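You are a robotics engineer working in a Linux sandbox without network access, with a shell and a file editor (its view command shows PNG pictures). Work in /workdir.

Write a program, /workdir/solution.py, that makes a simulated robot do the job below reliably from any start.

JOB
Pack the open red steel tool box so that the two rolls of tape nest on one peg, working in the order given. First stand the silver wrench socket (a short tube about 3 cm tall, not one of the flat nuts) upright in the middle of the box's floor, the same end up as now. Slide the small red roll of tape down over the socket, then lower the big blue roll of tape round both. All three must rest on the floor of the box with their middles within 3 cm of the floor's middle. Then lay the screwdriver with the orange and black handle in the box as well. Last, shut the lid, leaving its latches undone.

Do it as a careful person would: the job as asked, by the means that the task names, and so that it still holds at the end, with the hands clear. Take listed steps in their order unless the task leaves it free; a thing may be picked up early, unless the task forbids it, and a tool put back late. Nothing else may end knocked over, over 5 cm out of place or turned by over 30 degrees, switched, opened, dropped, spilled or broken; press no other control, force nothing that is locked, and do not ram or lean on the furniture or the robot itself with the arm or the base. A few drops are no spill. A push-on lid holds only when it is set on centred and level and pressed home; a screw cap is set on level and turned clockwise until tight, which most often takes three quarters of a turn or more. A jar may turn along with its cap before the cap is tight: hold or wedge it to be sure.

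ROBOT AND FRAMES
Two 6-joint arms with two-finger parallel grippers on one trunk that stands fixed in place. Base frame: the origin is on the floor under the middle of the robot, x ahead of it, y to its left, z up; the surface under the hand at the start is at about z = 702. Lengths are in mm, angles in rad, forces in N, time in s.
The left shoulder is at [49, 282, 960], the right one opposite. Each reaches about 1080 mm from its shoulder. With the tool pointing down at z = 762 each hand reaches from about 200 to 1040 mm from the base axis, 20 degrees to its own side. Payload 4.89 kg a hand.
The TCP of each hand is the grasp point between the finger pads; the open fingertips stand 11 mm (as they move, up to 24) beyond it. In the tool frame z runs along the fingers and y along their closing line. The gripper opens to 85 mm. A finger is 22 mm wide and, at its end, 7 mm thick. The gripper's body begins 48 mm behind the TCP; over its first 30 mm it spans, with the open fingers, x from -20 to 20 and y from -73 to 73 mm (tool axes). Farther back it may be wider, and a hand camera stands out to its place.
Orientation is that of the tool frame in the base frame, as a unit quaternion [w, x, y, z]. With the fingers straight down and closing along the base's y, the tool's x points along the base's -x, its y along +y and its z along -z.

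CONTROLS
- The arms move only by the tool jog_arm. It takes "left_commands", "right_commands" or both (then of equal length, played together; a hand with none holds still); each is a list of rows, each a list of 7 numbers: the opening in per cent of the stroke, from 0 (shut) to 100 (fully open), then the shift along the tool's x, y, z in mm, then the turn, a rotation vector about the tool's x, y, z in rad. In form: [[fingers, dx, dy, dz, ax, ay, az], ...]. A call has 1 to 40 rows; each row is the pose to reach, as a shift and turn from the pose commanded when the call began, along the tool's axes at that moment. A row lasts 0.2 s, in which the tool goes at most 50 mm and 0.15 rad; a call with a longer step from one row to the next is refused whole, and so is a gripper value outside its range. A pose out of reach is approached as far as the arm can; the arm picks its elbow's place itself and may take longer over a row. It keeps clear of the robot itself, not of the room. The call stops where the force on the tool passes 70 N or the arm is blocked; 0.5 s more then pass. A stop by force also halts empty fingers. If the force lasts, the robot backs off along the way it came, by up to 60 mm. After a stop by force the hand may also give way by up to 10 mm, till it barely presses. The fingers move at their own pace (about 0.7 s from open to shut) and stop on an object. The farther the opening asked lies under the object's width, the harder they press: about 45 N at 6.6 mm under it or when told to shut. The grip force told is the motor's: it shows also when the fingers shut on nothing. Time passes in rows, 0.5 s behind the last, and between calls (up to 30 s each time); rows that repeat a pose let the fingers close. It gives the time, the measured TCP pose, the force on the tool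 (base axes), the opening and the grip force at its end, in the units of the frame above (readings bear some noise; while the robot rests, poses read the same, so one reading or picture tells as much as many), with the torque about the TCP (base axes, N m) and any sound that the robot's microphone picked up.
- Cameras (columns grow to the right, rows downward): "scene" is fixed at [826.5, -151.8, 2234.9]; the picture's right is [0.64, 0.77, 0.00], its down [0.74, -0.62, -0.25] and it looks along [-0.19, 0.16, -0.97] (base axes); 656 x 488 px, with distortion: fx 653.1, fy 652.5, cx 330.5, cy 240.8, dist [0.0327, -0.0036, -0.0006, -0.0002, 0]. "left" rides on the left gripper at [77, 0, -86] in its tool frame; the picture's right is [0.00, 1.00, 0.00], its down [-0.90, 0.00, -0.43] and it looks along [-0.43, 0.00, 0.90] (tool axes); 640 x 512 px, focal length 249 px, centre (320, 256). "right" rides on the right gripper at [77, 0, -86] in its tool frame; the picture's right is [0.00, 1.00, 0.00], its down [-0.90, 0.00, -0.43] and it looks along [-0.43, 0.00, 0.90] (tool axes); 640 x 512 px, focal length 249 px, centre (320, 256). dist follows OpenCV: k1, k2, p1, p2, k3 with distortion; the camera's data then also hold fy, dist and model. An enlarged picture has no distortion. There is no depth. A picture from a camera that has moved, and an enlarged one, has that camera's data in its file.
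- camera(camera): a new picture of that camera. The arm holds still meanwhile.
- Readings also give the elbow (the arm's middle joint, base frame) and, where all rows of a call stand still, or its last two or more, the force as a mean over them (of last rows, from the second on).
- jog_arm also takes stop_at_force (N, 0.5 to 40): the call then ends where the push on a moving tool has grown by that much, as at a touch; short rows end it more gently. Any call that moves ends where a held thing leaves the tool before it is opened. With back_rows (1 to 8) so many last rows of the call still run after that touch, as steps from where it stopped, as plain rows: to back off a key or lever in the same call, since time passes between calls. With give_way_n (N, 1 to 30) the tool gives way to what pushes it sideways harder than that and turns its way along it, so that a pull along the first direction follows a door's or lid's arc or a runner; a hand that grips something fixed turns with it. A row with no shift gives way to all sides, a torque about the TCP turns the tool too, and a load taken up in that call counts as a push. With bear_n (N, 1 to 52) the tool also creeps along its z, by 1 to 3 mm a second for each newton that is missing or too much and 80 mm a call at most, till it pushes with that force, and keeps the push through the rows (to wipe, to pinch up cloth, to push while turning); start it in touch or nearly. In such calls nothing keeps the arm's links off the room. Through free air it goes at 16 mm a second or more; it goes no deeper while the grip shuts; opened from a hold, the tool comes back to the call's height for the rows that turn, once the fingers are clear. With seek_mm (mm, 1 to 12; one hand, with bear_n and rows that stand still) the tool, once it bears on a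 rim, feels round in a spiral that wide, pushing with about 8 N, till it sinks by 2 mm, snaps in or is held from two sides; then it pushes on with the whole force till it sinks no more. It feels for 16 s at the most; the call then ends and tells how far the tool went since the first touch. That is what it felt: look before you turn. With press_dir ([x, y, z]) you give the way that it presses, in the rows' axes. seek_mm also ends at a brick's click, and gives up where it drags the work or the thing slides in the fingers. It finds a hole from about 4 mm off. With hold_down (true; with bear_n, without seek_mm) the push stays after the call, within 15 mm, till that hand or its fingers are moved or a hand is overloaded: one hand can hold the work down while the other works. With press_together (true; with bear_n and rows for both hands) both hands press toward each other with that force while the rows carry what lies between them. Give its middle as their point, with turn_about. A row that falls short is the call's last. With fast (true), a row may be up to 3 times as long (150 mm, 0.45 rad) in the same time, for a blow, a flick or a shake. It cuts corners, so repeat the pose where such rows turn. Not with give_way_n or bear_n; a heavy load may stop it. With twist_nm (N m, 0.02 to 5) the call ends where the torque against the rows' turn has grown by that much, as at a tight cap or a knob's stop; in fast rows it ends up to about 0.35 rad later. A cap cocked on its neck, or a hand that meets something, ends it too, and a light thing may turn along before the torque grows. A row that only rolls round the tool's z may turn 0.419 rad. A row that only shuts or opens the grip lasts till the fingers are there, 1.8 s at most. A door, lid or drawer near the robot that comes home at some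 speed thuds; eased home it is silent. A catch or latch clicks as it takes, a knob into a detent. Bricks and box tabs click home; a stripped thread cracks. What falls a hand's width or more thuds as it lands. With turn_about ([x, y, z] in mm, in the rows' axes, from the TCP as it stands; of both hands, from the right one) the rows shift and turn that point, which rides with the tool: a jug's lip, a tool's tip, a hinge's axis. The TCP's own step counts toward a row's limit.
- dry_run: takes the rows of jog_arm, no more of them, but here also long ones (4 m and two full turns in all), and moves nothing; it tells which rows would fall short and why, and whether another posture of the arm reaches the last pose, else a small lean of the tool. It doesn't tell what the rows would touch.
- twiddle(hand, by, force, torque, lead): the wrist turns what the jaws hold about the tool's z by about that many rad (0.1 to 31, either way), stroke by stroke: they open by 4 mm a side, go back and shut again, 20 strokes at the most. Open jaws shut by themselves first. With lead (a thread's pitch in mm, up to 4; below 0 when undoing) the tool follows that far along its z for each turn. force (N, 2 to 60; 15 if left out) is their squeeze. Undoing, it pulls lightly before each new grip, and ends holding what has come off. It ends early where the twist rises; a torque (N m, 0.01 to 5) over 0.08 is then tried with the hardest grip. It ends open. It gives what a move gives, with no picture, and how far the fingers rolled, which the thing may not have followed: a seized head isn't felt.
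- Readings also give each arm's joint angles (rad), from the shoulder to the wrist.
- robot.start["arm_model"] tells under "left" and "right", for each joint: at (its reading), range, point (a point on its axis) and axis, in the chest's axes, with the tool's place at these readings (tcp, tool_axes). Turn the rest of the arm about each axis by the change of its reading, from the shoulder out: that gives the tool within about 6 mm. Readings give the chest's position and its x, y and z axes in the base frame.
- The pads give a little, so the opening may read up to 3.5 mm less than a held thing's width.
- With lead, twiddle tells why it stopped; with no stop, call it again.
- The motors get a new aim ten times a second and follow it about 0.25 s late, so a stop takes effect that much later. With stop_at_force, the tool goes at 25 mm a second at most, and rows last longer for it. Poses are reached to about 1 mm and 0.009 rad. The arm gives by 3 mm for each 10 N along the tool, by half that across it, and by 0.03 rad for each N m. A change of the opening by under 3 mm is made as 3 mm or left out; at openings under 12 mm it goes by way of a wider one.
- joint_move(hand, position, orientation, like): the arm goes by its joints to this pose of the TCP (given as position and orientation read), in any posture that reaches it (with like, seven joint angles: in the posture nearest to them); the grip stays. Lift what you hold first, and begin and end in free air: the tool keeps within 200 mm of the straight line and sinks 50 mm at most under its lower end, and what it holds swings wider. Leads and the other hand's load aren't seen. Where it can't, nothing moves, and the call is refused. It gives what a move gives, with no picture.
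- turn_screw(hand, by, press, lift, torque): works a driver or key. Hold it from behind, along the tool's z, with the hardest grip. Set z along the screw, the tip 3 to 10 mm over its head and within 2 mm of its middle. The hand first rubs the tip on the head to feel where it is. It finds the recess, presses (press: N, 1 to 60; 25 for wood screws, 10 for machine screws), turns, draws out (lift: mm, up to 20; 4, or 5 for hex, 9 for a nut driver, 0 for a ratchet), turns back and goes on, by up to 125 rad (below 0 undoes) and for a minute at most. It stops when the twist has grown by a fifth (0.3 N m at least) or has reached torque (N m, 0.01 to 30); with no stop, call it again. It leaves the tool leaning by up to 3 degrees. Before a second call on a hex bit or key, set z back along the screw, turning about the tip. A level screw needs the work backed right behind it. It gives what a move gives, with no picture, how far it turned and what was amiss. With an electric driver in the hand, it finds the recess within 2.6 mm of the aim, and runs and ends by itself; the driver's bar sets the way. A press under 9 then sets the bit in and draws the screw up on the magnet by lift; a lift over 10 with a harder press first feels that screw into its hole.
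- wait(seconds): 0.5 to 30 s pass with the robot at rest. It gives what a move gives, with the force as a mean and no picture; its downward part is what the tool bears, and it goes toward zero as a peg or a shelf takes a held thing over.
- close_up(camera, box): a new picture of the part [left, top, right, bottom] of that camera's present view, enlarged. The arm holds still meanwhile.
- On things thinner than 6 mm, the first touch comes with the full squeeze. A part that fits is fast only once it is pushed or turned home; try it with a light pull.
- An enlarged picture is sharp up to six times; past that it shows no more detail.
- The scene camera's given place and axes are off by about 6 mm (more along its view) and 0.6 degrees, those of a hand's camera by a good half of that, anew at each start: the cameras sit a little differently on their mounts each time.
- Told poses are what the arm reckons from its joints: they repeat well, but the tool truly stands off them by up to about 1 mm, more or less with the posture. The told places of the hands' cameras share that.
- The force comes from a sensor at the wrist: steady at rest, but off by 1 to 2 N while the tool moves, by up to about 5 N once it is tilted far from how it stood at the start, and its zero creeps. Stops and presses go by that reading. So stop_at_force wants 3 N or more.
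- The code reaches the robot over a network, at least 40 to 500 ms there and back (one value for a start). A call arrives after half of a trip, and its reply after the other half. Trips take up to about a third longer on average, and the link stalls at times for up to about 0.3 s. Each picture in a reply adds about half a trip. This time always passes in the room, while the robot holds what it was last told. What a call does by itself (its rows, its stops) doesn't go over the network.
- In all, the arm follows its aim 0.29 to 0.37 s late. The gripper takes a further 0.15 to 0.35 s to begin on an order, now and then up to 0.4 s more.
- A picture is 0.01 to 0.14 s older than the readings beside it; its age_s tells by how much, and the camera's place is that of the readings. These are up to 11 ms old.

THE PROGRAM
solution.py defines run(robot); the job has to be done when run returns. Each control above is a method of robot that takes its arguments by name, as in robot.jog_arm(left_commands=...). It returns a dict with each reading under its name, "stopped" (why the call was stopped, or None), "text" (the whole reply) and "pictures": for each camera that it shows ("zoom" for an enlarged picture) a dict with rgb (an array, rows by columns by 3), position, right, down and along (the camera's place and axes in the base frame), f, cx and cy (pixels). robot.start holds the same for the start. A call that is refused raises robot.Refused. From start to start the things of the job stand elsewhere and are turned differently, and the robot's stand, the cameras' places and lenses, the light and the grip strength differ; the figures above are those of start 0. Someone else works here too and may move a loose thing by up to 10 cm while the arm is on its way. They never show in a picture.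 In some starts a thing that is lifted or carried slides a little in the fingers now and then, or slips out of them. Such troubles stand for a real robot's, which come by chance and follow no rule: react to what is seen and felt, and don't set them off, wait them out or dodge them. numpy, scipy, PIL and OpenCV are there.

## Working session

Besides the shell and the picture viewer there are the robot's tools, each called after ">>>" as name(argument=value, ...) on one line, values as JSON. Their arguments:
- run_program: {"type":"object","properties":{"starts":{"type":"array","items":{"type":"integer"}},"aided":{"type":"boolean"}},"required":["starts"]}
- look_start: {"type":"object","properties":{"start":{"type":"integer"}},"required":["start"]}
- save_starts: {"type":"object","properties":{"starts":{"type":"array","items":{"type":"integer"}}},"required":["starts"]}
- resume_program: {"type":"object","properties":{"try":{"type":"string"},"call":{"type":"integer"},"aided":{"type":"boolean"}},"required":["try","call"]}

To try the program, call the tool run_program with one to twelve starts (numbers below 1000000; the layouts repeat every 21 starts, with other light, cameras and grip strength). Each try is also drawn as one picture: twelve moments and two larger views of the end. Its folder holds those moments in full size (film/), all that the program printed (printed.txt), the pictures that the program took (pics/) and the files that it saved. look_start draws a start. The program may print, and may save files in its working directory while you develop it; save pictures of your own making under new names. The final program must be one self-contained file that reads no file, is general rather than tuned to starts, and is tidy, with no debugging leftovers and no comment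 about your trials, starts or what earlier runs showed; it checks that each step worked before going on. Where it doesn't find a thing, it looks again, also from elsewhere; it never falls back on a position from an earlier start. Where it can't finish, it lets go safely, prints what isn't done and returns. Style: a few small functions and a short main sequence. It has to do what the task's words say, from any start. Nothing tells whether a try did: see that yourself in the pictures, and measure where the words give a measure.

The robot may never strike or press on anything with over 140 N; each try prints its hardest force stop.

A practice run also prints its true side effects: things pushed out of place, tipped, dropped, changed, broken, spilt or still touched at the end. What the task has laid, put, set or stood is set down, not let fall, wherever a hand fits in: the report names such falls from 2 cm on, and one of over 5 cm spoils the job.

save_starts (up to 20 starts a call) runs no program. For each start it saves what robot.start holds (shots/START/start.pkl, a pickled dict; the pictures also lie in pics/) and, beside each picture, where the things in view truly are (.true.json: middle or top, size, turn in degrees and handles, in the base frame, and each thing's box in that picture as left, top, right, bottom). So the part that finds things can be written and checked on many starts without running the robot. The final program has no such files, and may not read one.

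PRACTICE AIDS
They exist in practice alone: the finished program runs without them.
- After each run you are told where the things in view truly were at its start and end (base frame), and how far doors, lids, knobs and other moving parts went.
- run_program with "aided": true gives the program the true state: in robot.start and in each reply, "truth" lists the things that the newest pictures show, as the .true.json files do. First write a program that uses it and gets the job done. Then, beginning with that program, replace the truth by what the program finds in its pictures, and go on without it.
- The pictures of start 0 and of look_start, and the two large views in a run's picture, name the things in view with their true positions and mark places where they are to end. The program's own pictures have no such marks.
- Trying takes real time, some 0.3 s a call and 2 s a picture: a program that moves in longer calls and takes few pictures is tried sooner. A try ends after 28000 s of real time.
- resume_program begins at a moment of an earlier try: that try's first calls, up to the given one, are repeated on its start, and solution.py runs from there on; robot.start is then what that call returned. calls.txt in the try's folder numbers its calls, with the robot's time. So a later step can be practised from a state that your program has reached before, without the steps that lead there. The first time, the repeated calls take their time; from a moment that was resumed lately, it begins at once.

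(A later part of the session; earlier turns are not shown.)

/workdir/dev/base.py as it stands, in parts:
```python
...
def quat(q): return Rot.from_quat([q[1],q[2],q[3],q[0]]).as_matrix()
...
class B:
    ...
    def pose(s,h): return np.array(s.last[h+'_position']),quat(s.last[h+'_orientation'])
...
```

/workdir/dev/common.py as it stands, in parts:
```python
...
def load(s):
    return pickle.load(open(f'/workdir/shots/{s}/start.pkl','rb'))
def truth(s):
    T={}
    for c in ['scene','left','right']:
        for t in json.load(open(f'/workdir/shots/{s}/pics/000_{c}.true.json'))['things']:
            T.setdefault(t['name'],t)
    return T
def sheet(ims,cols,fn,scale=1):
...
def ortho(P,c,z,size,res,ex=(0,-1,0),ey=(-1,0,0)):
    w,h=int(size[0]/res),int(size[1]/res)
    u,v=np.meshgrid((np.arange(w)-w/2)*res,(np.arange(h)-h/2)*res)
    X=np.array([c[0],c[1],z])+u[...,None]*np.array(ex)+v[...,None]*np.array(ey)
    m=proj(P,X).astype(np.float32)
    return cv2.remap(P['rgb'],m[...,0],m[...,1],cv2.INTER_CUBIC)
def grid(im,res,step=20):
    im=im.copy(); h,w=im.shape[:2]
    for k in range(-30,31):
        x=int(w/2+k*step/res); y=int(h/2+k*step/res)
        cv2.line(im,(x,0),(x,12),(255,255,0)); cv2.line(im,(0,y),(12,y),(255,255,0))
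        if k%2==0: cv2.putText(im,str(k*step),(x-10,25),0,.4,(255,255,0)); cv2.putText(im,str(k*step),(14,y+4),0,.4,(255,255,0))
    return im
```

View /workdir/dev/a.png

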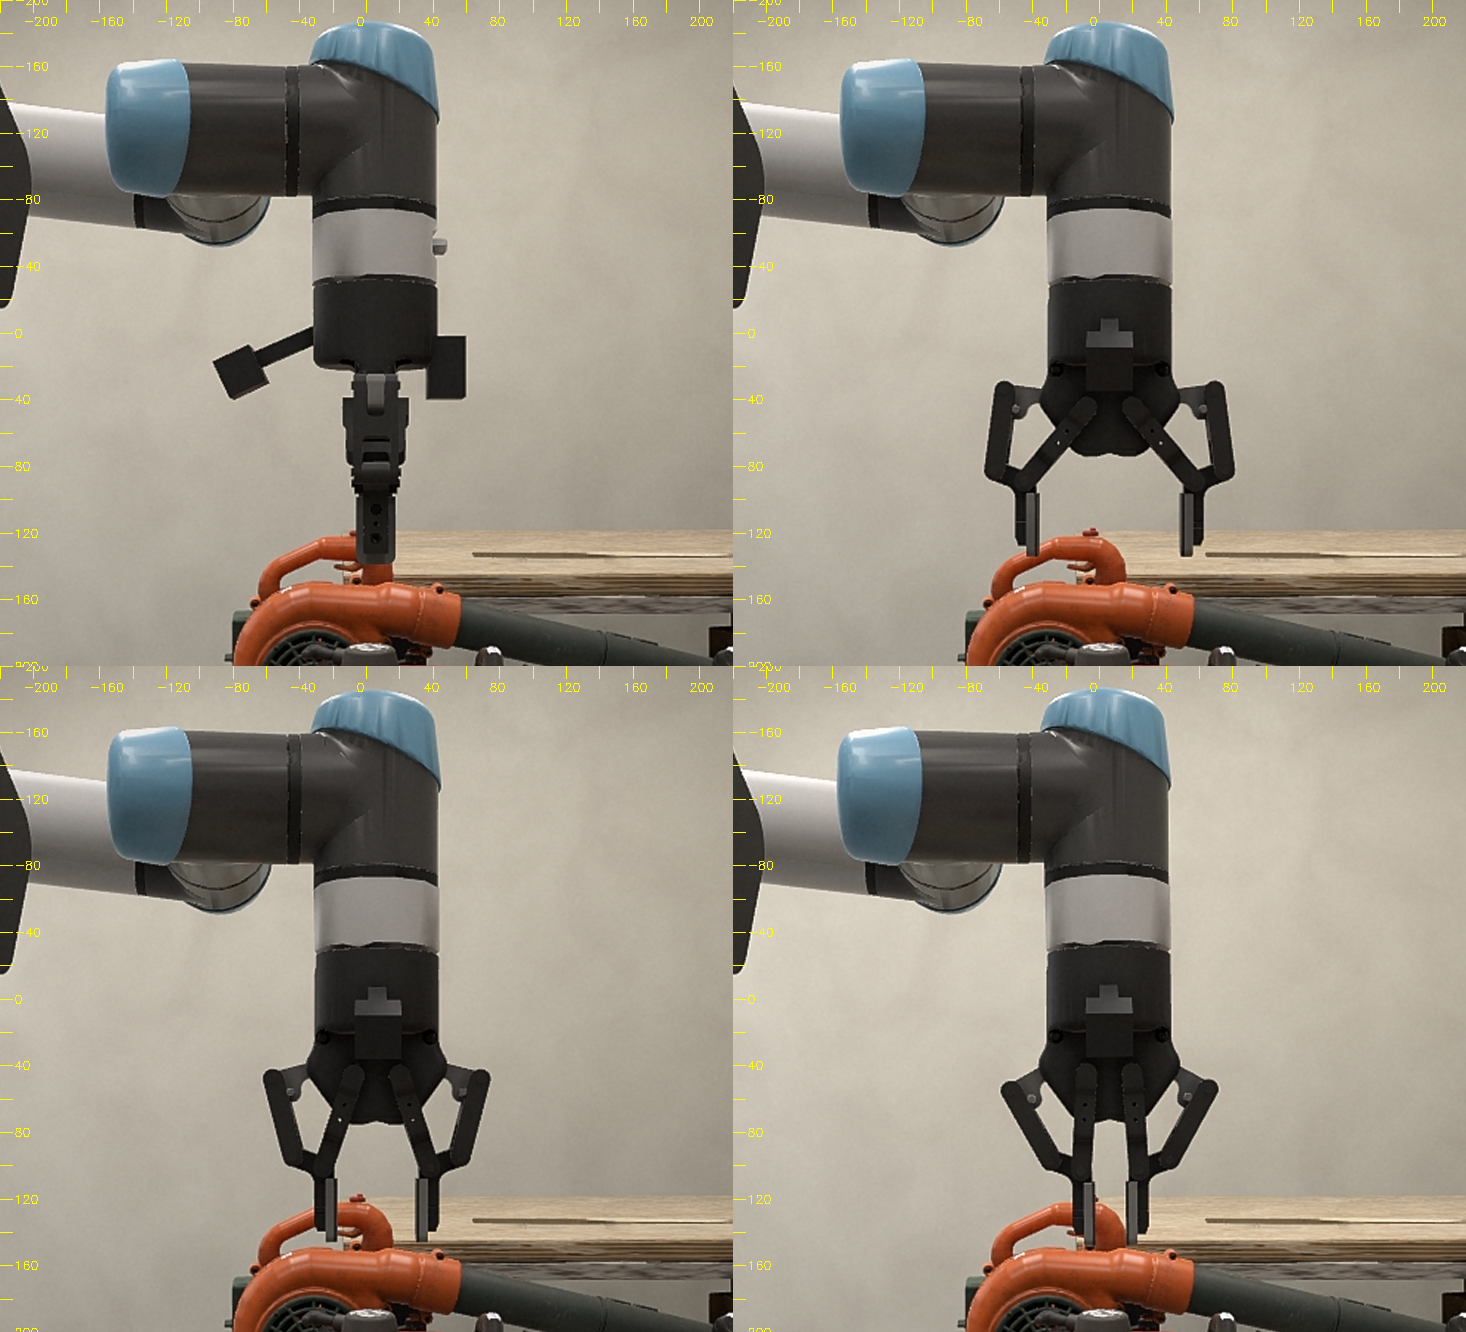

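```bash
cd /workdir/dev; python3 -c "
from common import *
ims=[]
for s,z in ((0,797),(11,797),(6,797),(1,797)):
    P=load(s)['pictures']['scene']
    ims.append(grid(ortho(P,(100,0),z,(1300,600),1.5),1.5,50))
sheet(ims,2,'a.png')
L=pickle.load(open('../runs/004_start0/log.pkl','rb'))
piv=np.array([862,237,778.]); a=np.radians(-1.2); u=np.array([np.cos(a),np.sin(a),0]); w=np.array([-u[1],u[0],0]); Z=np.array([0,0,1.]); th=np.radians(100)
l=-u*np.cos(th)+Z*np.sin(th); n=u*np.sin(th)+Z*np.cos(th)
c=piv+l*120
ims=[grid(ortho(P,c,c[2],(460,340),.6,-w,-l),.6) for P in (L[-3]['pictures']['left'],load(0)['pictures']['left'])]
c=piv+l*245
ims+=[grid(ortho(P,c,c[2],(460,140),.6,-w,-n),.6) for P in (load(0)['pictures']['scene'],load(0)['pictures']['left'])]
sheet(ims,2,'b.png')
"
```

```text
(no output)
```

View /workdir/dev/a.png

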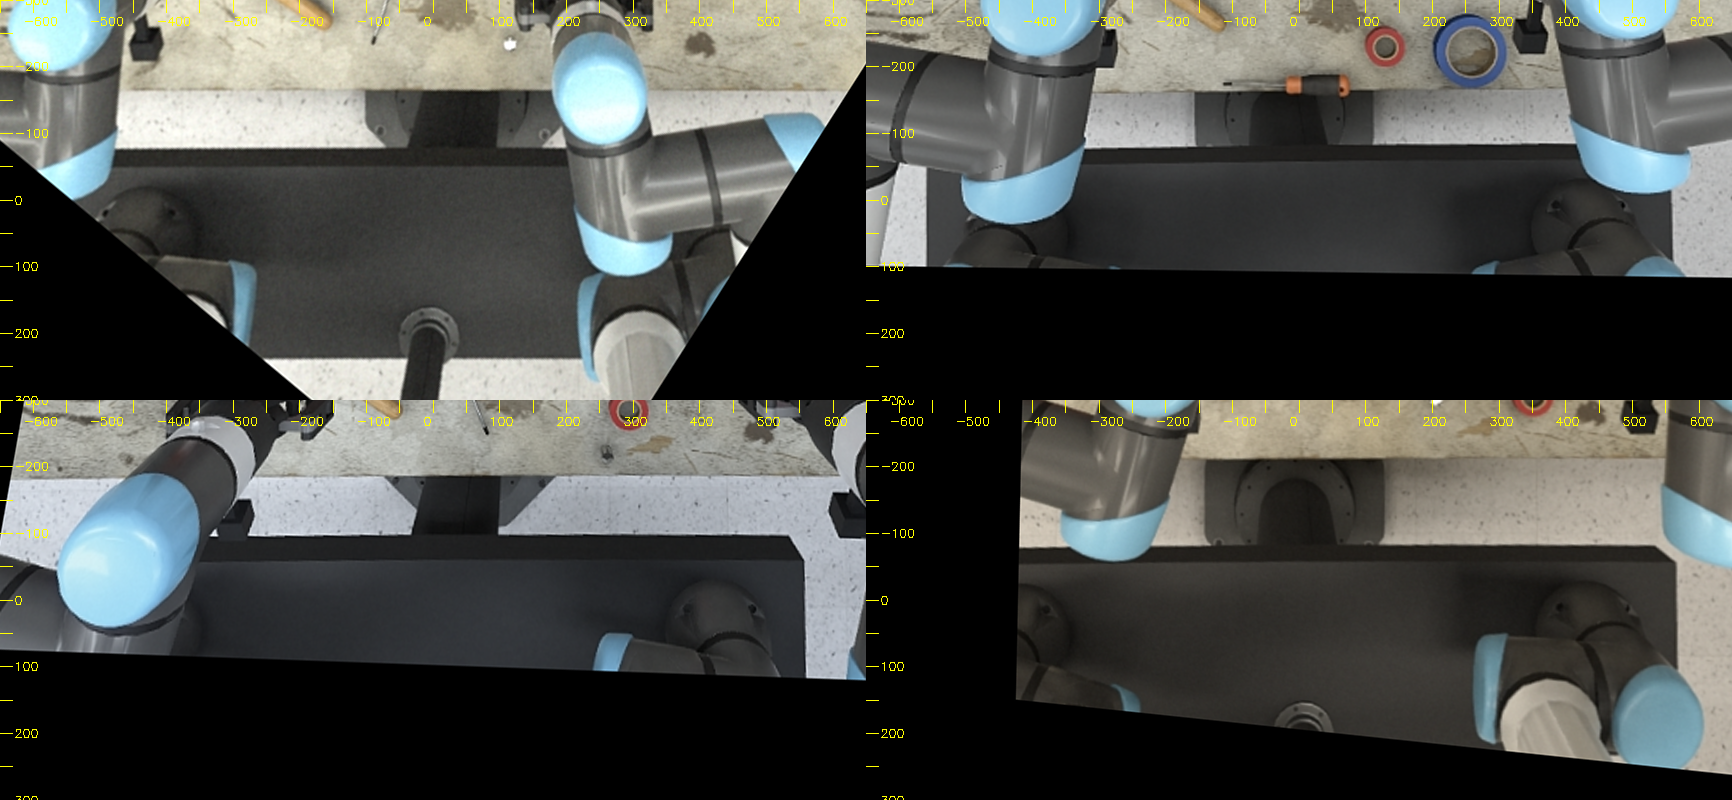

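View /workdir/dev/b.png

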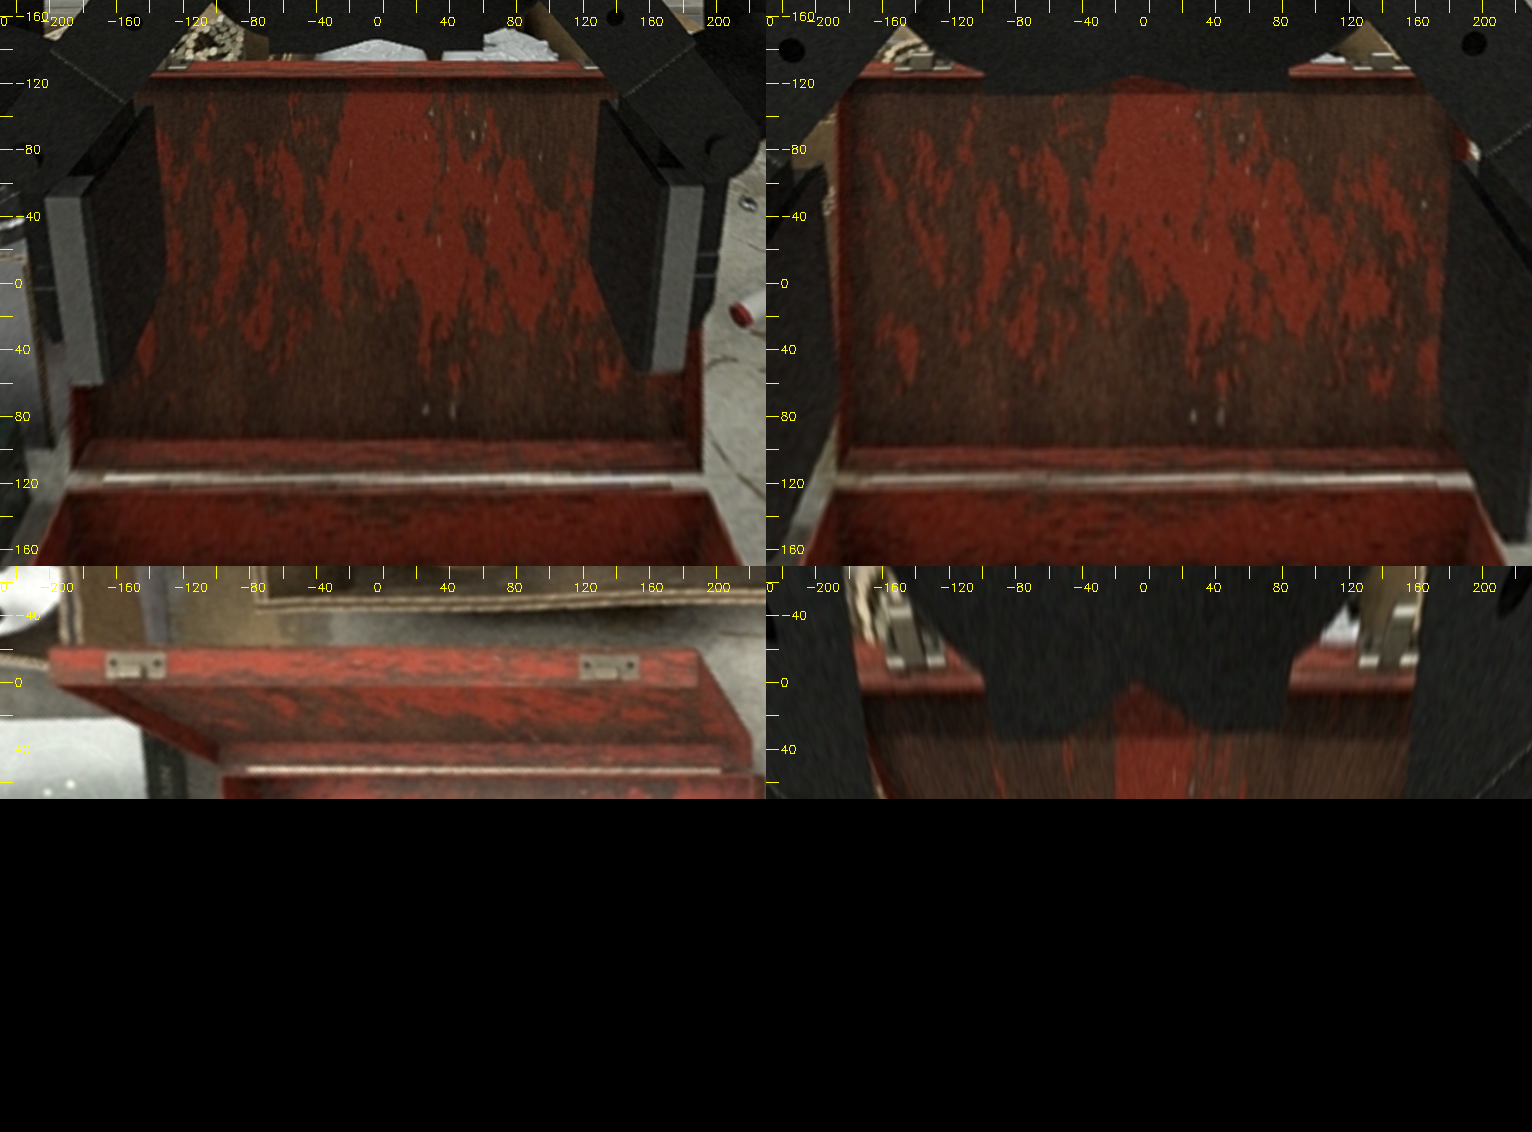

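```bash
cd /workdir/dev; cat > p0_head.py <<'E'
"""Pack the tool box: socket, red tape round it, blue tape round both, screwdriver, lid.

Lengths are in mm and angles in rad.  A hand pose is [x, y, z, yaw, lean_x, lean_y]: the tool
points straight down, is leaned about its own level axes and then turned about the vertical.
"""
from dataclasses import dataclass, replace
from itertools import combinations, product

import cv2
import numpy as np
from scipy import ndimage, optimize
from scipy.spatial.transform import Rotation

UP = np.array([0.0, 0.0, 1.0])
TOOL_DOWN = np.diag([-1.0, 1.0, -1.0])
SIDE = {"left": 1, "right": -1}
OTHER = {"left": "right", "right": "left"}
STROKE = 85.2
LOOK_HEIGHT, CARRY_HEIGHT = 385, 180            # of the hand over the bench

BOX_DEPTH, BOX_LENGTH, BOX_RIM, BOX_FLOOR = 240, 382, 76, 3
HINGE, LID_REACH, LID_SKIRT = 123, 243, 22


class Trouble(Exception):
    """A step that could not be done."""


E
cat > p1_geom.py <<'E'
# ---------------------------------------------------------------- geometry

def turn(vector):
    """Rotation matrices for rotation vectors of any leading shape."""
    vector = np.asarray(vector, float)
    return Rotation.from_rotvec(vector.reshape(-1, 3)).as_matrix().reshape(vector.shape + (3,))


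def heading(angle):
    return np.stack([np.cos(angle), np.sin(angle), np.zeros_like(angle)], -1)


def wrap(angle):
    return (angle + np.pi) % (2 * np.pi) - np.pi


def length(vector):
    return np.linalg.norm(vector, axis=-1)


def tool_axes(pose):
    return turn(pose[..., 3:4] * UP) @ turn(pose[..., [4, 5, 3]] * [1, 1, 0]) @ TOOL_DOWN


def as_pose(position, axes):
    _, _, z, w = Rotation.from_matrix(axes @ TOOL_DOWN).as_quat()
    yaw = 2 * np.arctan2(z, w)
    lean = Rotation.from_matrix(turn(-yaw * UP) @ axes @ TOOL_DOWN).as_rotvec()
    return np.r_[position, yaw, lean[:2]]


def shifted(pose, by):
    return pose + np.r_[by, 0, 0, 0]


def at_height(pose, z):
    return np.where(np.arange(6) == 2, z, pose)


def interpolate(poses, step, turn_step):
    """The poses after the first one, with enough between them to keep each step short."""
    path = []
    for a, b in zip(poses, poses[1:]):
        steps = int(max(length((b - a)[:3]) / step, length((b - a)[3:]) / turn_step)) + 1
        path.extend(np.linspace(a, b, steps + 1)[1:])
    return np.array(path)


def slab(origin, axes, *spans):
    """A cuboid as (middle, axes, half size), from its span along each of the axes."""
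    spans = np.array(spans, float)
    return origin + axes @ spans.mean(1), axes, np.ptp(spans, axis=1) / 2


def slab_distance(points, slabs):
    distance = np.inf
    for middle, axes, half in slabs:
        over = np.abs((points - middle) @ axes) - half
        distance = np.minimum(distance, length(np.maximum(over, 0)) + np.minimum(over.max(-1), 0))
    return distance


@dataclass
class Box:
    """The tool box; its x points from the middle to the hinge, its y along the hinge."""
    middle: np.ndarray
    yaw: float
    opening: float

    @property
    def axes(self):
        return turn(self.yaw * UP)

    def point(self, local):
        return self.middle + np.asarray(local) @ self.axes.T

    def lid(self, opening):
        """The hinge and the lid's axes: when it is shut, they are those of the box."""
        return self.point([HINGE, 0, BOX_RIM]), self.axes @ turn([0, opening, 0])

    def slabs(self, margin=0, height=BOX_RIM, with_lid=True):
        """Walls, latches and lid; a margin keeps the hand from what stands round the box."""
        x, y = BOX_DEPTH / 2, BOX_LENGTH / 2
        spans = []
        for s in (-1, 1):
            spans += [((s * (x - 2), s * x), (-y, y), (0, BOX_RIM)),
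                      ((-x, x), (s * (y - 2), s * y), (0, BOX_RIM)),
                      ((-x - 46, -x), (s * 126, s * 154), (40, 68))]
            if margin:
                spans += [((s * (x + 10), s * (x + margin)), (-y, y), (0, height)),
                          ((-x, x), (s * (y + 10), s * (y + margin)), (0, height))]
        slabs = [slab(self.middle, self.axes, *span) for span in spans]
        if with_lid:
            lid = self.lid(self.opening)
            slabs += [slab(*lid, (-LID_REACH - 8, 0), (-y, y), (0, LID_SKIRT)),
                      slab(*lid, (-130, -116), (-65, 65), (0, 55))]
        return slabs


# ---------------------------------------------------------------- the robot's body

BEAM = slab(np.zeros(3), np.eye(3), (-140, 160), (-560, 560), (700, 800))


def arm_base(hand):
    return np.array([60.0, 420.0 * SIDE[hand], 960.0])


def fingertip(gap):
    """How far the fingertips stand beyond the TCP at this opening."""
    return np.sqrt(57 ** 2 - (gap / 2 - 6) ** 2) - 33


def gripper_balls(gap):
    """Balls (x, y, z, radius) in the tool's frame that cover the hand and its camera."""
    y, z = gap / 2, fingertip(gap)
    knuckle, shoulder = np.array([0, y + 19, z - 49, 14]), [0, 54 + 0.14 * gap, -64 - gap / 4, 14]
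    finger = [[7, y + 4, z - 4, 4], [-7, y + 4, z - 4, 4], [4, y + 7, z - 14, 7],
              [-4, y + 7, z - 14, 7], [0, y + 7, z - 28, 10], [0, y + 6, z - 48, 19],
              *np.linspace(knuckle, shoulder, 3), [0, 20, -80, 28]]
    body = [[0, 0, depth, 41] for depth in (-130, -170, -210, -242, -270)]
    fittings = [[-42, 0, -98, 24], [81, 0, -97, 20], [55, 0, -110, 10]]
    return np.vstack([finger, np.multiply(finger, [1, -1, 1, 1]), body, fittings])


def arm_balls(hand, poses):
    """Middles and radii of balls that cover the arm, and whether it reaches the poses."""
    base, axes = arm_base(hand), tool_axes(poses)
    wrist = poses[..., :3] - 242 * axes[..., 2]
    x, y, _ = np.moveaxis(wrist - base, -1, 0)
    bearing = np.arctan2(y, x) + SIDE[hand] * np.arcsin(np.minimum(134 / np.hypot(x, y), 1))
    out, across = heading(bearing), heading(bearing + np.pi / 2)
    link = np.cross(axes[..., 2], across)
    bend = length(link)
    link = link / bend[..., None]
    inward = -SIDE[hand] * across
    corner = wrist - 100 * link
    ahead, up = ((corner - base) * out).sum(-1), (corner - base)[..., 2]
    span = np.hypot(ahead, up)
    cosine = np.clip((425 ** 2 + span ** 2 - 392 ** 2) / (2 * 425 * span), -1, 1)
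    rise = (np.arctan2(up, ahead) + np.arccos(cosine))[..., None]
    elbow = base + 425 * (np.cos(rise) * out + np.sin(rise) * UP)
    reached = ((span > 230) & (span < 806) & (ahead > 60) & (bend > 0.4)
               & ((link * axes[..., 0]).sum(-1) < np.cos(0.25)))
    links = [(corner - 22 * link, wrist - 45 * link, 3, 43),
             (corner - 45 * inward, corner - 145 * inward, 3, 46),
             (corner - 127 * inward, elbow, 10, 48),
             (base + 138 * inward, elbow + 138 * inward, 6, 68)]
    middles = np.concatenate([np.linspace(a, b, n, axis=-2) for a, b, n, _ in links], -2)
    return middles, np.concatenate([[radius] * n for _, _, n, radius in links]), reached


def body_balls(hand, poses, gap):
    """Middles and radii of balls that cover hand and arm, and whether the poses are reached."""
    balls = gripper_balls(gap)
    middles = poses[..., None, :3] + balls[:, :3] @ np.swapaxes(tool_axes(poses), -1, -2)
    arm, radii, reached = arm_balls(hand, poses)
    return np.concatenate([middles, arm], -2), np.r_[balls[:, 3], radii], reached


def unwound(hand, pose):
    """The same pose, with the yaw that the wrist reaches without passing its end stop."""
    x, y, _ = pose[:3] - arm_base(hand)
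    bearing = np.arctan2(y, x) + SIDE[hand] * np.arcsin(min(134 / np.hypot(x, y), 1))
    return np.r_[pose[:3], bearing + wrap(pose[3] - bearing), pose[4:]]


def parking(hand):
    return np.array([440.0, 680.0 * SIDE[hand], 1200.0, 0, 0, 0])


def clearance(hand, poses, gap, slabs):
    """The least room between the arm and the slabs or the parked arm; -inf out of reach."""
    middles, radii, reached = body_balls(hand, poses, gap)
    room = slab_distance(middles, [BEAM, *slabs])
    for middle, radius in zip(*body_balls(OTHER[hand], parking(OTHER[hand]), STROKE)[:2]):
        if radius > 40:
            room = np.minimum(room, length(middles - middle) - radius - 30)
    return np.where(reached, (room - radii).min(-1), -np.inf)


E
cat p0_head.py p1_geom.py > core.py; python3 -c "
from common import *
from core import *
import time
for s in (0,1,10):
  d=load(s)
  for h in SIDE:
    p=unwound(h,as_pose(d[h+'_position'],quat(d[h+'_orientation'])))
    m,r,ok=arm_balls(h,p); print(p.round(2),ok,m[15].round(),d[h+'_elbow'], clearance(h,p,85,[]))
p=np.array([1,2,3,2.5,.3,-.4]); print(as_pose(p[:3],tool_axes(p)))
P=np.random.rand(2000,6)*[500,500,100,6,.1,.1]+[300,-200,750,0,0,0]
b=Box(np.array([739,239,702.]),0,1.745); t=time.time(); c=clearance('left',P,50,b.slabs(100,135)); print(time.time()-t,(c>0).mean())
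print([fingertip(g).round(1) for g in (0,18,47,62,85)])
"
```

```text
[ 574.9  242.3 1146.5   -0.     0.     0. ] True [  96.  417. 1383.] [95.0, 410.0, 1382.9] 92.0
[ 521.2 -206.2 1162.6    0.    -0.    -0. ] True [  58. -420. 1385.] [57.0, -413.1, 1384.9] 92.0
[ 546.7  123.9 1082.2    0.     0.     0. ] True [ 123.  400. 1380.] [119.8, 392.9, 1380.0] 92.0
[ 545.1 -321.4 1081.7   -0.     0.     0. ] True [  49. -419. 1385.] [49.8, -412.1, 1384.9] 92.0
[ 476.5  367.7 1094.8   -0.     0.     0. ] True [ -30.  402. 1375.] [-28.9, 394.9, 1375.0] 92.0
[ 556.3  -74.  1107.9   -0.     0.     0. ] True [ 151. -383. 1373.] [149.0, -375.9, 1373.0] 92.0
[ 1.   2.   3.   2.5  0.3 -0.4]
0.16873979568481445 0.5675
[np.float64(23.7), np.float64(23.9), np.float64(21.2), np.float64(18.2), np.float64(10.8)]
```

```bash
cd /workdir/dev; python3 - <<'E'
s=open('p1_geom.py').read()
s=s.replace('''def arm_balls(hand, poses):
    """Middles and radii of balls that cover the arm, and whether it reaches the poses."""
    base, axes = arm_base(hand), tool_axes(poses)
    wrist = poses[..., :3] - 242 * axes[..., 2]
    x, y, _ = np.moveaxis(wrist - base, -1, 0)
    bearing = np.arctan2(y, x) + SIDE[hand] * np.arcsin(np.minimum(134 / np.hypot(x, y), 1))
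''','''def wrist_place(hand, poses):
    """Where the wrist is at these poses, and the bearing of the arm's plane."""
    wrist = poses[..., :3] - 242 * tool_axes(poses)[..., 2]
    x, y, _ = np.moveaxis(wrist - arm_base(hand), -1, 0)
    return wrist, np.arctan2(y, x) + SIDE[hand] * np.arcsin(np.minimum(134 / np.hypot(x, y), 1))


def arm_balls(hand, poses):
    """Middles and radii of balls that cover the arm, and whether it reaches the poses."""
    base, axes = arm_base(hand), tool_axes(poses)
    wrist, bearing = wrist_place(hand, poses)
''')
s=s.replace('''    x, y, _ = pose[:3] - arm_base(hand)
    bearing = np.arctan2(y, x) + SIDE[hand] * np.arcsin(min(134 / np.hypot(x, y), 1))
''','''    bearing = wrist_place(hand, pose)[1]
''')
open('p1_geom.py','w').write(s)
E
cat > p2_plan.py <<'E'
# ---------------------------------------------------------------- the things and how to hold them

@dataclass(frozen=True)
class Thing:
    """A thing stands at a spot [x, y, z of its foot, yaw] and is gripped across its y."""
    name: str
    radius: float
    height: float
    width: float            # between the pads
    opening: float          # of the fingers on their way in
    grip_height: float      # of the gripped point
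    grip_depth: float       # from that point to the fingertips
    grip_offset: float = 0  # of that point from the middle
    core: tuple = ()        # inner and outer radius of a roll's card core


SOCKET = Thing("socket", 11.5, 28, 22, 46, 17, 10)
RED_TAPE = Thing("red tape", 31, 19, 62, 82, 11, 7, core=(17.2, 20.4))
BLUE_TAPE = Thing("blue tape", 56, 25, 18, 40, 19, 6, grip_offset=47, core=(38, 41))
DRIVER = Thing("screwdriver", 17, 31, 32, 52, 16, 12)
DRIVER_BALLS = np.array([[x, 0, 15, 17 if x < 40 else 5] for x in np.linspace(-34, 152, 11)])


def grip_poses(thing, spots, lean, flip):
    """The hand's poses that hold the thing at these spots."""
    yaw = spots[..., 3:]
    poses = np.concatenate([spots[..., :3], yaw + flip, 0 * yaw, 0 * yaw + lean], -1)
    corner = abs(np.sin(lean)) * (4 if thing.grip_offset else 11)
    poses[..., :3] += thing.grip_offset * heading(yaw[..., 0] + np.pi / 2)
    poses[..., :3] += (thing.grip_height + corner) * UP
    poses[..., :3] -= (fingertip(thing.width) - thing.grip_depth) * tool_axes(poses)[..., 2]
    return poses


def any_way_round(position, count=24):
    yaws = np.linspace(-np.pi, np.pi, count, endpoint=False)
    return np.column_stack([np.tile(position[:3], (count, 1)), yaws])


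def shaft_clearance(hand, poses, gap, slabs, top):
    """The clearance on the way straight down to the poses from the height top."""
    return np.min([clearance(hand, pose, gap, slabs)
                   for pose in np.linspace(poses, at_height(poses, top), 3)], 0)


def merit(hand, poses, room):
    """Room counts most while it is scarce; a wrist near its middle is a little better."""
    roll = abs(wrap(poses[..., 3] - wrist_place(hand, poses)[1]))
    return np.minimum(room, 10) + 0.15 * np.minimum(room, 30) - 0.4 * roll


def lid_path(box, edge, slant, lead):
    """Hand poses that straddle the lid's edge from its open place until it is all but shut.

    The fingers come at the point edge from the side slant (0 is the front), and at first
    leaned by lead toward the lid's outside.
    """
    inward, poses = heading(slant), []
    last = np.arcsin(19 / -edge[0])
    for share in np.linspace(0, 1, 25):
        hinge, axes = box.lid(box.opening + share * (last - box.opening))
        lean = lead + share * (0.7 - lead)
        along = inward * np.cos(lean) - UP * np.sin(lean)
        across = inward * np.sin(lean) + UP * np.cos(lean)
        point = edge + (21 - 3.5 * share) * inward + (11 + 13.5 * share) * UP
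        tool = np.column_stack([np.cross(across, along), across, along])
        poses.append(as_pose(hinge + axes @ point, axes @ tool))
    return np.array(poses)


E
cat > p3_cell.py <<'E'
# ---------------------------------------------------------------- moving

class Arms:
    """The robot's two hands, moved one at a time while the other is parked."""

    def __init__(self, robot):
        self.robot, self.reading = robot, robot.start
        self.asked = {hand: STROKE for hand in SIDE}
        self.bench, self.box = 702.0, None

    def pose(self, hand):
        w, *xyz = self.reading[hand + "_orientation"]
        axes = Rotation.from_quat([*xyz, w]).as_matrix()
        return unwound(hand, as_pose(self.reading[hand + "_position"], axes))

    def gap(self, hand):
        return self.reading[hand + "_finger_gap"]

    def follow(self, hand, poses, step=45, **options):
        """Go straight from pose to pose; with stop_at_force, tell whether something was met."""
        poses = [self.pose(hand), *(unwound(hand, pose) for pose in poses)]
        path = interpolate(poses, step, 0.14)
        path = np.vstack([path, path[-1]])
        for part in np.array_split(path, 1 + len(path) // 38):
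            here = self.pose(hand)
            axes = tool_axes(here)
            grip = np.full(len(part), 100 * self.asked[hand] / STROKE)
            turns = Rotation.from_matrix(axes.T @ tool_axes(part)).as_rotvec()
            rows = np.column_stack([grip, (part - here)[:, :3] @ axes, turns]).tolist()
            self.reading = self.robot.jog_arm(**{hand + "_commands": rows}, **options)
            if self.reading["stopped"]:
                if "stop_at_force" not in options:
                    raise Trouble(self.reading["stopped"])
                return True
        return False

    def set_gap(self, hand, gap):
        self.asked[hand] = float(np.clip(gap, 0, STROKE))
        rows = [[100 * self.asked[hand] / STROKE, 0, 0, 0, 0, 0, 0]] * 3
        self.reading = self.robot.jog_arm(**{hand + "_commands": rows})
        return self.gap(hand)

    def rise(self, hand, height=CARRY_HEIGHT, step=30):
        pose = self.pose(hand)
        if pose[2] < self.bench + height - 5:
            self.follow(hand, [at_height(pose, self.bench + height)], step)

    def travel(self, hand, goal, room=25):
        """Go to a pose above the clutter: straight, round the box's lid or over it."""
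        start, goal = self.pose(hand), unwound(hand, goal)
        top = max(self.bench + LOOK_HEIGHT, start[2], goal[2])
        routes, slabs = [[], [np.r_[goal[:2], start[2], goal[3:]]]], []
        if self.box:
            slabs = self.box.slabs()
            for x, y in product((0, 150), (-330, 330)):
                beside = self.box.point([x, y, CARRY_HEIGHT])
                routes.append([unwound(hand, np.r_[beside, goal[3:]])])
        routes.append([at_height(start, top), at_height(goal, top)])
        rooms = [clearance(hand, interpolate([start, *route, goal], 30, 0.2), self.gap(hand),
                           slabs).min() for route in routes]
        if max(rooms) < -5:
            raise Trouble(f"the {hand} hand finds no free way")
        best = np.argmax(np.minimum(rooms, max(min(room, max(rooms) - 2), -5)))
        self.follow(hand, [*routes[best], goal])

    def park(self, hand):
        if length(self.pose(hand) - parking(hand)) > 5:
            self.rise(hand)
            self.travel(hand, parking(hand))


E
cat p0_head.py p1_geom.py p2_plan.py p3_cell.py > core.py
cat > aided.py <<'E'
import pickle,time,sys
from core import *
NAME={SOCKET:'socket',RED_TAPE:'insulating tape',BLUE_TAPE:'masking tape',DRIVER:'cross screwdriver'}
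def proj(P,X):
    d=np.asarray(X,float)-P['position']; z=d@P['along']
    return np.stack([P['cx']+P['f']*(d@P['right'])/z,P['cy']+P['f']*(d@P['down'])/z],-1)
def plan(A,thing,spots,targets,hands=SIDE):
    best=(-np.inf,); top=A.bench+CARRY_HEIGHT
    for hand,lean,flip in product(hands,np.radians([0,6,-6,12,-12,18,-18,24,-24,30,-30]),(0,np.pi)):
        cost=abs(lean)*(40 if thing is BLUE_TAPE else 15)
        if best[0]>29-cost: continue
        a=grip_poses(thing,spots,lean,flip); b=grip_poses(thing,targets,lean,flip)
        ra=shaft_clearance(hand,a,thing.opening,A.box.slabs(),top); rb=shaft_clearance(hand,b,thing.opening,A.box.slabs(150,135),top)
        ma,mb=merit(hand,a,ra),merit(hand,b,rb); i,j=ma.argmax(),mb.argmax()
        sc=ma[i]+mb[j]-cost
        if sc>best[0]: best=(sc,hand,lean,flip,a[i],b[j],spots[i],targets[j],ra[i],rb[j])
    return best
def driver_targets(box,ring):
    c=np.array([[*box.point([x,y,BOX_FLOOR]),box.yaw+a] for x in range(-70,71,10) for y in (-120,-110,-100,100,110,120) for a in np.radians(np.arange(0,360,10))])
    P=c[:,None,:3]+DRIVER_BALLS[:,:1]*heading(c[:,3])[:,None]+15*UP
    L=abs((P-box.middle)@box.axes)
    room=(np.minimum(np.minimum(118-L[...,0],189-L[...,1]),length((P-ring)[...,:2])-56)-DRIVER_BALLS[:,3]).min(1)
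    return c[np.argsort(-room)[:40]]
def plan_lid(A):
    best=(-np.inf,)
    opts=[((-LID_REACH,y,0),0.,0) for y in (-50,50)]+[((-205,-s*191,0),s*a,6) for s in (1,-1) for a in (np.pi/2,1.0)]
    for hand,(edge,slant,cost),lead,flip in product(SIDE,opts,(0,-.2,-.4),(0,np.pi)):
        P=lid_path(A.box,np.array(edge,float),slant,lead)
        P=np.array([as_pose(p[:3],tool_axes(p)@turn([0,0,flip])) for p in P])
        back=shifted(P[0],-70*tool_axes(P[0])[:,2]+20*UP)
        P=np.vstack([back,P]); m,r,ok=body_balls(hand,P,60)
        if not ok.all(): continue
        room=clearance(hand,P,60,[]).min()
        sc=min(room,30)-cost-10*abs(lead)-3*abs(edge[1]+50)/100*(slant==0)
        if sc>best[0]: best=(sc,hand,P,edge,slant,lead,flip)
    return best
def run(robot,pics=True):
    A=Arms(robot); T={}; LOG=[]
    def upd(r):
        for t in r.get('truth',[]):
            if 'top' in t or t['name']!='red tool box': T[t['name']]=t
    def snap(tag,hand,centre=None,radius=None,cam=None):
        cam=cam or hand
        if centre is None: r=robot.camera(camera=cam); P=r['pictures'][cam]
        else:
            p=A.pose(hand); R=tool_axes(p); P0=dict(position=p[:3]+R@[77,0,-86],right=R@[0,1,0],down=R@[-.902,0,-.432],along=R@[-.432,0,.902],f=249,cx=320,cy=256)
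            q=proj(P0,centre+radius*heading(np.arange(12)*np.pi/6)); lo=np.maximum(q.min(0),0); hi=np.minimum(q.max(0),[640,512])
            r=robot.close_up(camera=hand,box=[int(v) for v in (*lo,*hi)]); P=r['pictures']['zoom']
        upd(r); LOG.append(dict(tag=tag,hand=hand,P=P,pose=A.pose(hand),gap=A.gap(hand),centre=centre,truth=dict(T)))
    def look(tag,hand,c,radius):
        if not pics: return snap(tag,hand,cam='scene')
        c=np.r_[c[:2],A.bench]; b=arm_base(hand); d=(c-b)[:2]; xy=b[:2]+d*np.clip(length(d),330,810)/length(d)
        p=np.r_[xy,A.bench+LOOK_HEIGHT,0,0,0]; be=wrist_place(hand,p)[1]
        ys=be+np.radians([-135,-45,45,135]); 
        if A.pose(hand)[3]>be: ys=ys[::-1]
        for y in ys:
            p[3]=y; A.travel(hand,p); snap(tag,hand,c,radius)
    def spot(th):
        t=T[NAME[th]]; c=np.r_[t['centre'][:2],A.bench]
        if th is DRIVER:
            y=np.radians(t['yaw']); return np.r_[c-52*heading(y),y][None]
        return any_way_round(c)
    def show(th): t=T[NAME[th]]; return t['centre'],t['tilt'],t['yaw']
    upd(robot.start)
    L=T['tool box lid']; c=np.r_[T['red tool box']['top'][:2],702.]; d=L['pivot']-c
    A.box=Box(c,np.arctan2(d[1],d[0]),np.radians(100))
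    try:
        A.park('left'); A.park('right'); snap('scene','left',cam='scene')
        for hand in SIDE if pics else ():
            s=SIDE[hand]
            for p in [(520,-80,0,-2.1,0,.3),(620,80,0,0,0,-.25),(470,120,30,0,.35,0),(520,-60,0,2.1,0,.3),(600,-100,0,.7,-.3,0)]:
                p=np.array(p,float)+[0,s*200,702+LOOK_HEIGHT+20,0,0,0]; A.travel(hand,p); snap('calib',hand)
            if hand=='left': look('box',hand,c,330)
            A.park(hand)
        mid=A.box.point([0,0,BOX_FLOOR])
        for th in (SOCKET,RED_TAPE,BLUE_TAPE,DRIVER):
          for attempt in range(3):
            try:
                snap('scene','left',cam='scene')
                tg=driver_targets(A.box,mid) if th is DRIVER else any_way_round(mid)
                sc,hand,lean,flip,a,b,sa,sb,ra,rb=plan(A,th,spot(th),tg)
                print(th.name,hand,'lean',round(np.degrees(lean)),flip,'room',round(ra),round(rb),show(th),'t',A.reading['time'])
                A.park(OTHER[hand]); A.set_gap(hand,STROKE); look('look '+th.name,hand,sa,190)
                if length(spot(th)[0,:2]-sa[:2])>3: print('  MOVED before look end',show(th)); continue
                A.travel(hand,at_height(a,A.bench+CARRY_HEIGHT))
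                snap('hover '+th.name,hand)
                if length(spot(th)[0,:2]-sa[:2])>3: print('  MOVED before hover',show(th)); continue
                A.follow(hand,[shifted(a,55*UP)]); snap('pre '+th.name,hand)
                if length(spot(th)[0,:2]-sa[:2])>3: print('  MOVED before pre',show(th)); A.rise(hand); continue
                A.set_gap(hand,th.opening)
                if A.follow(hand,[a],5,stop_at_force=10): print('  touched',A.reading['stopped'])
                g=A.set_gap(hand,0); snap('gripped '+th.name,hand); print('  gap',g,A.reading[hand+'_grip_force'],show(th),(A.pose(hand)-a)[:3].round(1))
                def inhand(): 
                    p=A.pose(hand); return ((np.array(T[NAME[th]]['centre'])-p[:3])@tool_axes(p)).round(0),T[NAME[th]]['tilt'],A.gap(hand)
                print('  inhand',inhand())
                A.rise(hand); snap('lifted '+th.name,hand); print('  inhand',inhand())
                A.travel(hand,at_height(b,A.bench+CARRY_HEIGHT))
                A.follow(hand,[shifted(b,45*UP)],25); snap('held '+th.name,hand); print('  inhand',inhand())
                if th is BLUE_TAPE:
                    t=A.follow(hand,[shifted(b,9*UP)],5,stop_at_force=6)
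                    b=shifted(b,7*heading(sb[3]+np.pi/2)); t=t or A.follow(hand,[shifted(b,9*UP)],3)
                else: t=A.follow(hand,[shifted(b,8*UP)],5,stop_at_force=6)
                t=t or A.follow(hand,[shifted(b,-4*UP)],1.2,stop_at_force=5)
                print('  set',t,A.reading['stopped'],(A.pose(hand)-b)[:3].round(1),A.reading[hand+'_force'])
                A.set_gap(hand,A.gap(hand)+(6 if th is BLUE_TAPE else 14)); print('  open',A.gap(hand))
                A.follow(hand,[shifted(A.pose(hand),40*UP)],10); A.set_gap(hand,STROKE if th is not DRIVER else 60); snap('placed '+th.name,hand)
                A.rise(hand); print('  placed',show(th),'aim',sb.round(1))
                look('check '+th.name,hand,mid,200 if th is DRIVER else 110)
                break
            except Trouble as e:
                snap('trouble',hand); snap('trouble',hand,cam='scene'); print('  TROUBLE',e,A.reading['time'],A.pose(hand).round(1),show(th),A.gap(hand)); A.set_gap(hand,STROKE); A.rise(hand)
        sc,hand,P,edge,slant,lead,flip=plan_lid(A); print('lid',hand,edge,slant,lead,flip)
        A.park(OTHER[hand]); A.set_gap(hand,60); A.travel(hand,P[0],10)
        print(A.follow(hand,P[1:2],5,stop_at_force=10))
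        A.follow(hand,P[2:-2],20); print(A.follow(hand,P[-2:],4,stop_at_force=15)); snap('lid',hand,cam='scene'); print(T['tool box lid']['now'],A.reading[hand+'_force'])
        out=-A.box.axes@heading(slant); p=A.pose(hand)
        A.follow(hand,[shifted(p,18*out-8*UP)],1.5); print([l for l in A.reading['text'].split('\n') if 'ound' in l or 'thud' in l],A.reading[hand+'_force'])
        A.follow(hand,[shifted(p,30*out+40*UP)],15); snap('lid',hand,cam='scene'); print(T['tool box lid']['now'])
        A.box.opening=0; A.rise(hand); A.set_gap(hand,STROKE); look('shut',hand,mid,300)
    finally:
        pickle.dump(LOG,open('log.pkl','wb'))
E
python3 -c "
from common import *
from aided import *
class R: pass
for s in range(21):
    r=R(); r.start=load(s); T=truth(s); A=Arms(r)
    L=T['tool box lid']; c=np.r_[T['red tool box']['top'][:2],702.]; d=L['pivot']-c
    A.box=Box(c,np.arctan2(d[1],d[0]),np.radians(100)); mid=A.box.point([0,0,3]); out=[]; t0=time.time()
    for th in NAME:
        t=T[NAME[th]]; c=np.r_[t['centre'][:2],702]; y=np.radians(t['yaw'])
        sp=np.r_[c-52*heading(y),y][None] if th is DRIVER else any_way_round(c)
        b=plan(A,th,sp,driver_targets(A.box,mid) if th is DRIVER else any_way_round(mid))
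        out.append('%s %3d r%3d %3d'%(b[1][0],np.degrees(b[2]),b[-2],b[-1]) if len(b)>1 else 'NONE')
    l=plan_lid(A)
    print(s,' | '.join(out),'| lid',l[1:2],l[3:],round(time.time()-t0,1))
"
```

```text
0 l   0 r 84  31 | l   0 r 69  31 | l   0 r 92  42 | l   0 r 80  15 | lid ('left',) ((-243, -50, 0), 0.0, -0.4, 0) 0.8
1 l   0 r 80  31 | l   0 r 31  31 | r   6 r 92  36 | l   0 r 92  15 | lid ('right',) ((-205, -191, 0), 1.0, -0.2, 0) 1.1
2 l   0 r 11  31 | l  -6 r 30  29 | l   0 r 92  42 | r   0 r 53  16 | lid ('left',) ((-243, -50, 0), 0.0, -0.4, 0) 1.0
3 l   0 r 92  31 | l  -6 r 92  29 | l   0 r 92  42 | l   0 r 55  15 | lid ('right',) ((-205, -191, 0), 1.0, -0.2, 0) 0.9
4 l   0 r 92  31 | l   0 r 92  31 | l   0 r 44  42 | l   0 r 25  15 | lid ('left',) ((-243, -50, 0), 0.0, -0.4, 0) 0.8
5 l   0 r 92  31 | l   0 r 44  31 | r   0 r 92  29 | l   0 r 89  15 | lid ('right',) ((-205, -191, 0), 1.0, -0.2, 0) 1.0
6 r  24 r 88  34 | l   0 r 29  31 | r   0 r 92  45 | r   0 r 74  16 | lid ('right',) ((-205, -191, 0), 1.0, 0, 0) 1.4
7 r   0 r 92  40 | l   6 r 23  42 | r   0 r 92  45 | r   0 r 92  16 | lid ('right',) ((-205, -191, 0), 1.0, 0, 0) 1.3
8 r  24 r 73  42 | l   0 r 92  31 | r   0 r 92  45 | r   0 r 60  16 | lid ('left',) ((-243, -50, 0), 0.0, -0.4, 0) 1.4
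9 l   0 r 92  31 | l   0 r 92  31 | l   0 r 66  42 | l   0 r 92  15 | lid ('right',) ((-205, -191, 0), 1.0, -0.2, 0) 0.9
10 r -18 r 10  30 | r -18 r 64  28 | r   0 r 92  16 | r   0 r 66  16 | lid ('left',) ((-205, -191, 0), 1.0, 0, 0) 2.3
11 l   0 r 92  31 | l   0 r 67  31 | l   0 r 27  42 | l   0 r 17  15 | lid ('left',) ((-243, -50, 0), 0.0, -0.4, 0) 1.0
12 l   0 r 17  31 | l   0 r 66  31 | l   0 r 92  42 | r   0 r 92  16 | lid ('left',) ((-243, -50, 0), 0.0, -0.4, 0) 1.0
13 r   0 r 34  40 | r  12 r 92  50 | r   0 r 92  45 | r   0 r 92  16 | lid ('right',) ((-205, -191, 0), 1.0, 0, 0) 1.2
14 r  18 r 25  50 | l   0 r 72  31 | r   0 r 92  45 | r   0 r 92  16 | lid ('left',) ((-243, -50, 0), 0.0, -0.4, 0) 1.3
15 l   0 r 92  31 | l   0 r 59  31 | l   0 r 35  30 | l   0 r 92  15 | lid ('left',) ((-243, -50, 0), 0.0, -0.4, 0) 1.0
16 l   0 r 74  51 | r  12 r 92  50 | l   0 r 92  39 | l   0 r 70  16 | lid ('left',) ((-243, -50, 0), 0.0, 0, 0) 1.3
17 l   0 r 55  31 | l   0 r 92  31 | l   0 r 92  42 | l   0 r 39  15 | lid ('left',) ((-243, -50, 0), 0.0, -0.4, 0) 0.9
18 l   0 r 92  31 | l   0 r 34  31 | l   0 r 92  42 | l   0 r 92  15 | lid ('right',) ((-205, -191, 0), 1.0, -0.2, 0) 0.9
19 l   0 r 34  31 | l   0 r 51  31 | r   0 r 92  45 | r   0 r 32  16 | lid ('left',) ((-243, -50, 0), 0.0, -0.4, 0) 1.1
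20 l   0 r 80  31 | l   0 r 65  31 | l   0 r 70  42 | r   0 r 72  16 | lid ('left',) ((-243, -50, 0), 0.0, -0.2, 0) 0.9
```

```bash
cd /workdir; cat > solution.py <<'E'
import sys; sys.path.insert(0,'/workdir/dev')
import aided
def run(robot): aided.run(robot)
E
```

```text
(no output)
```

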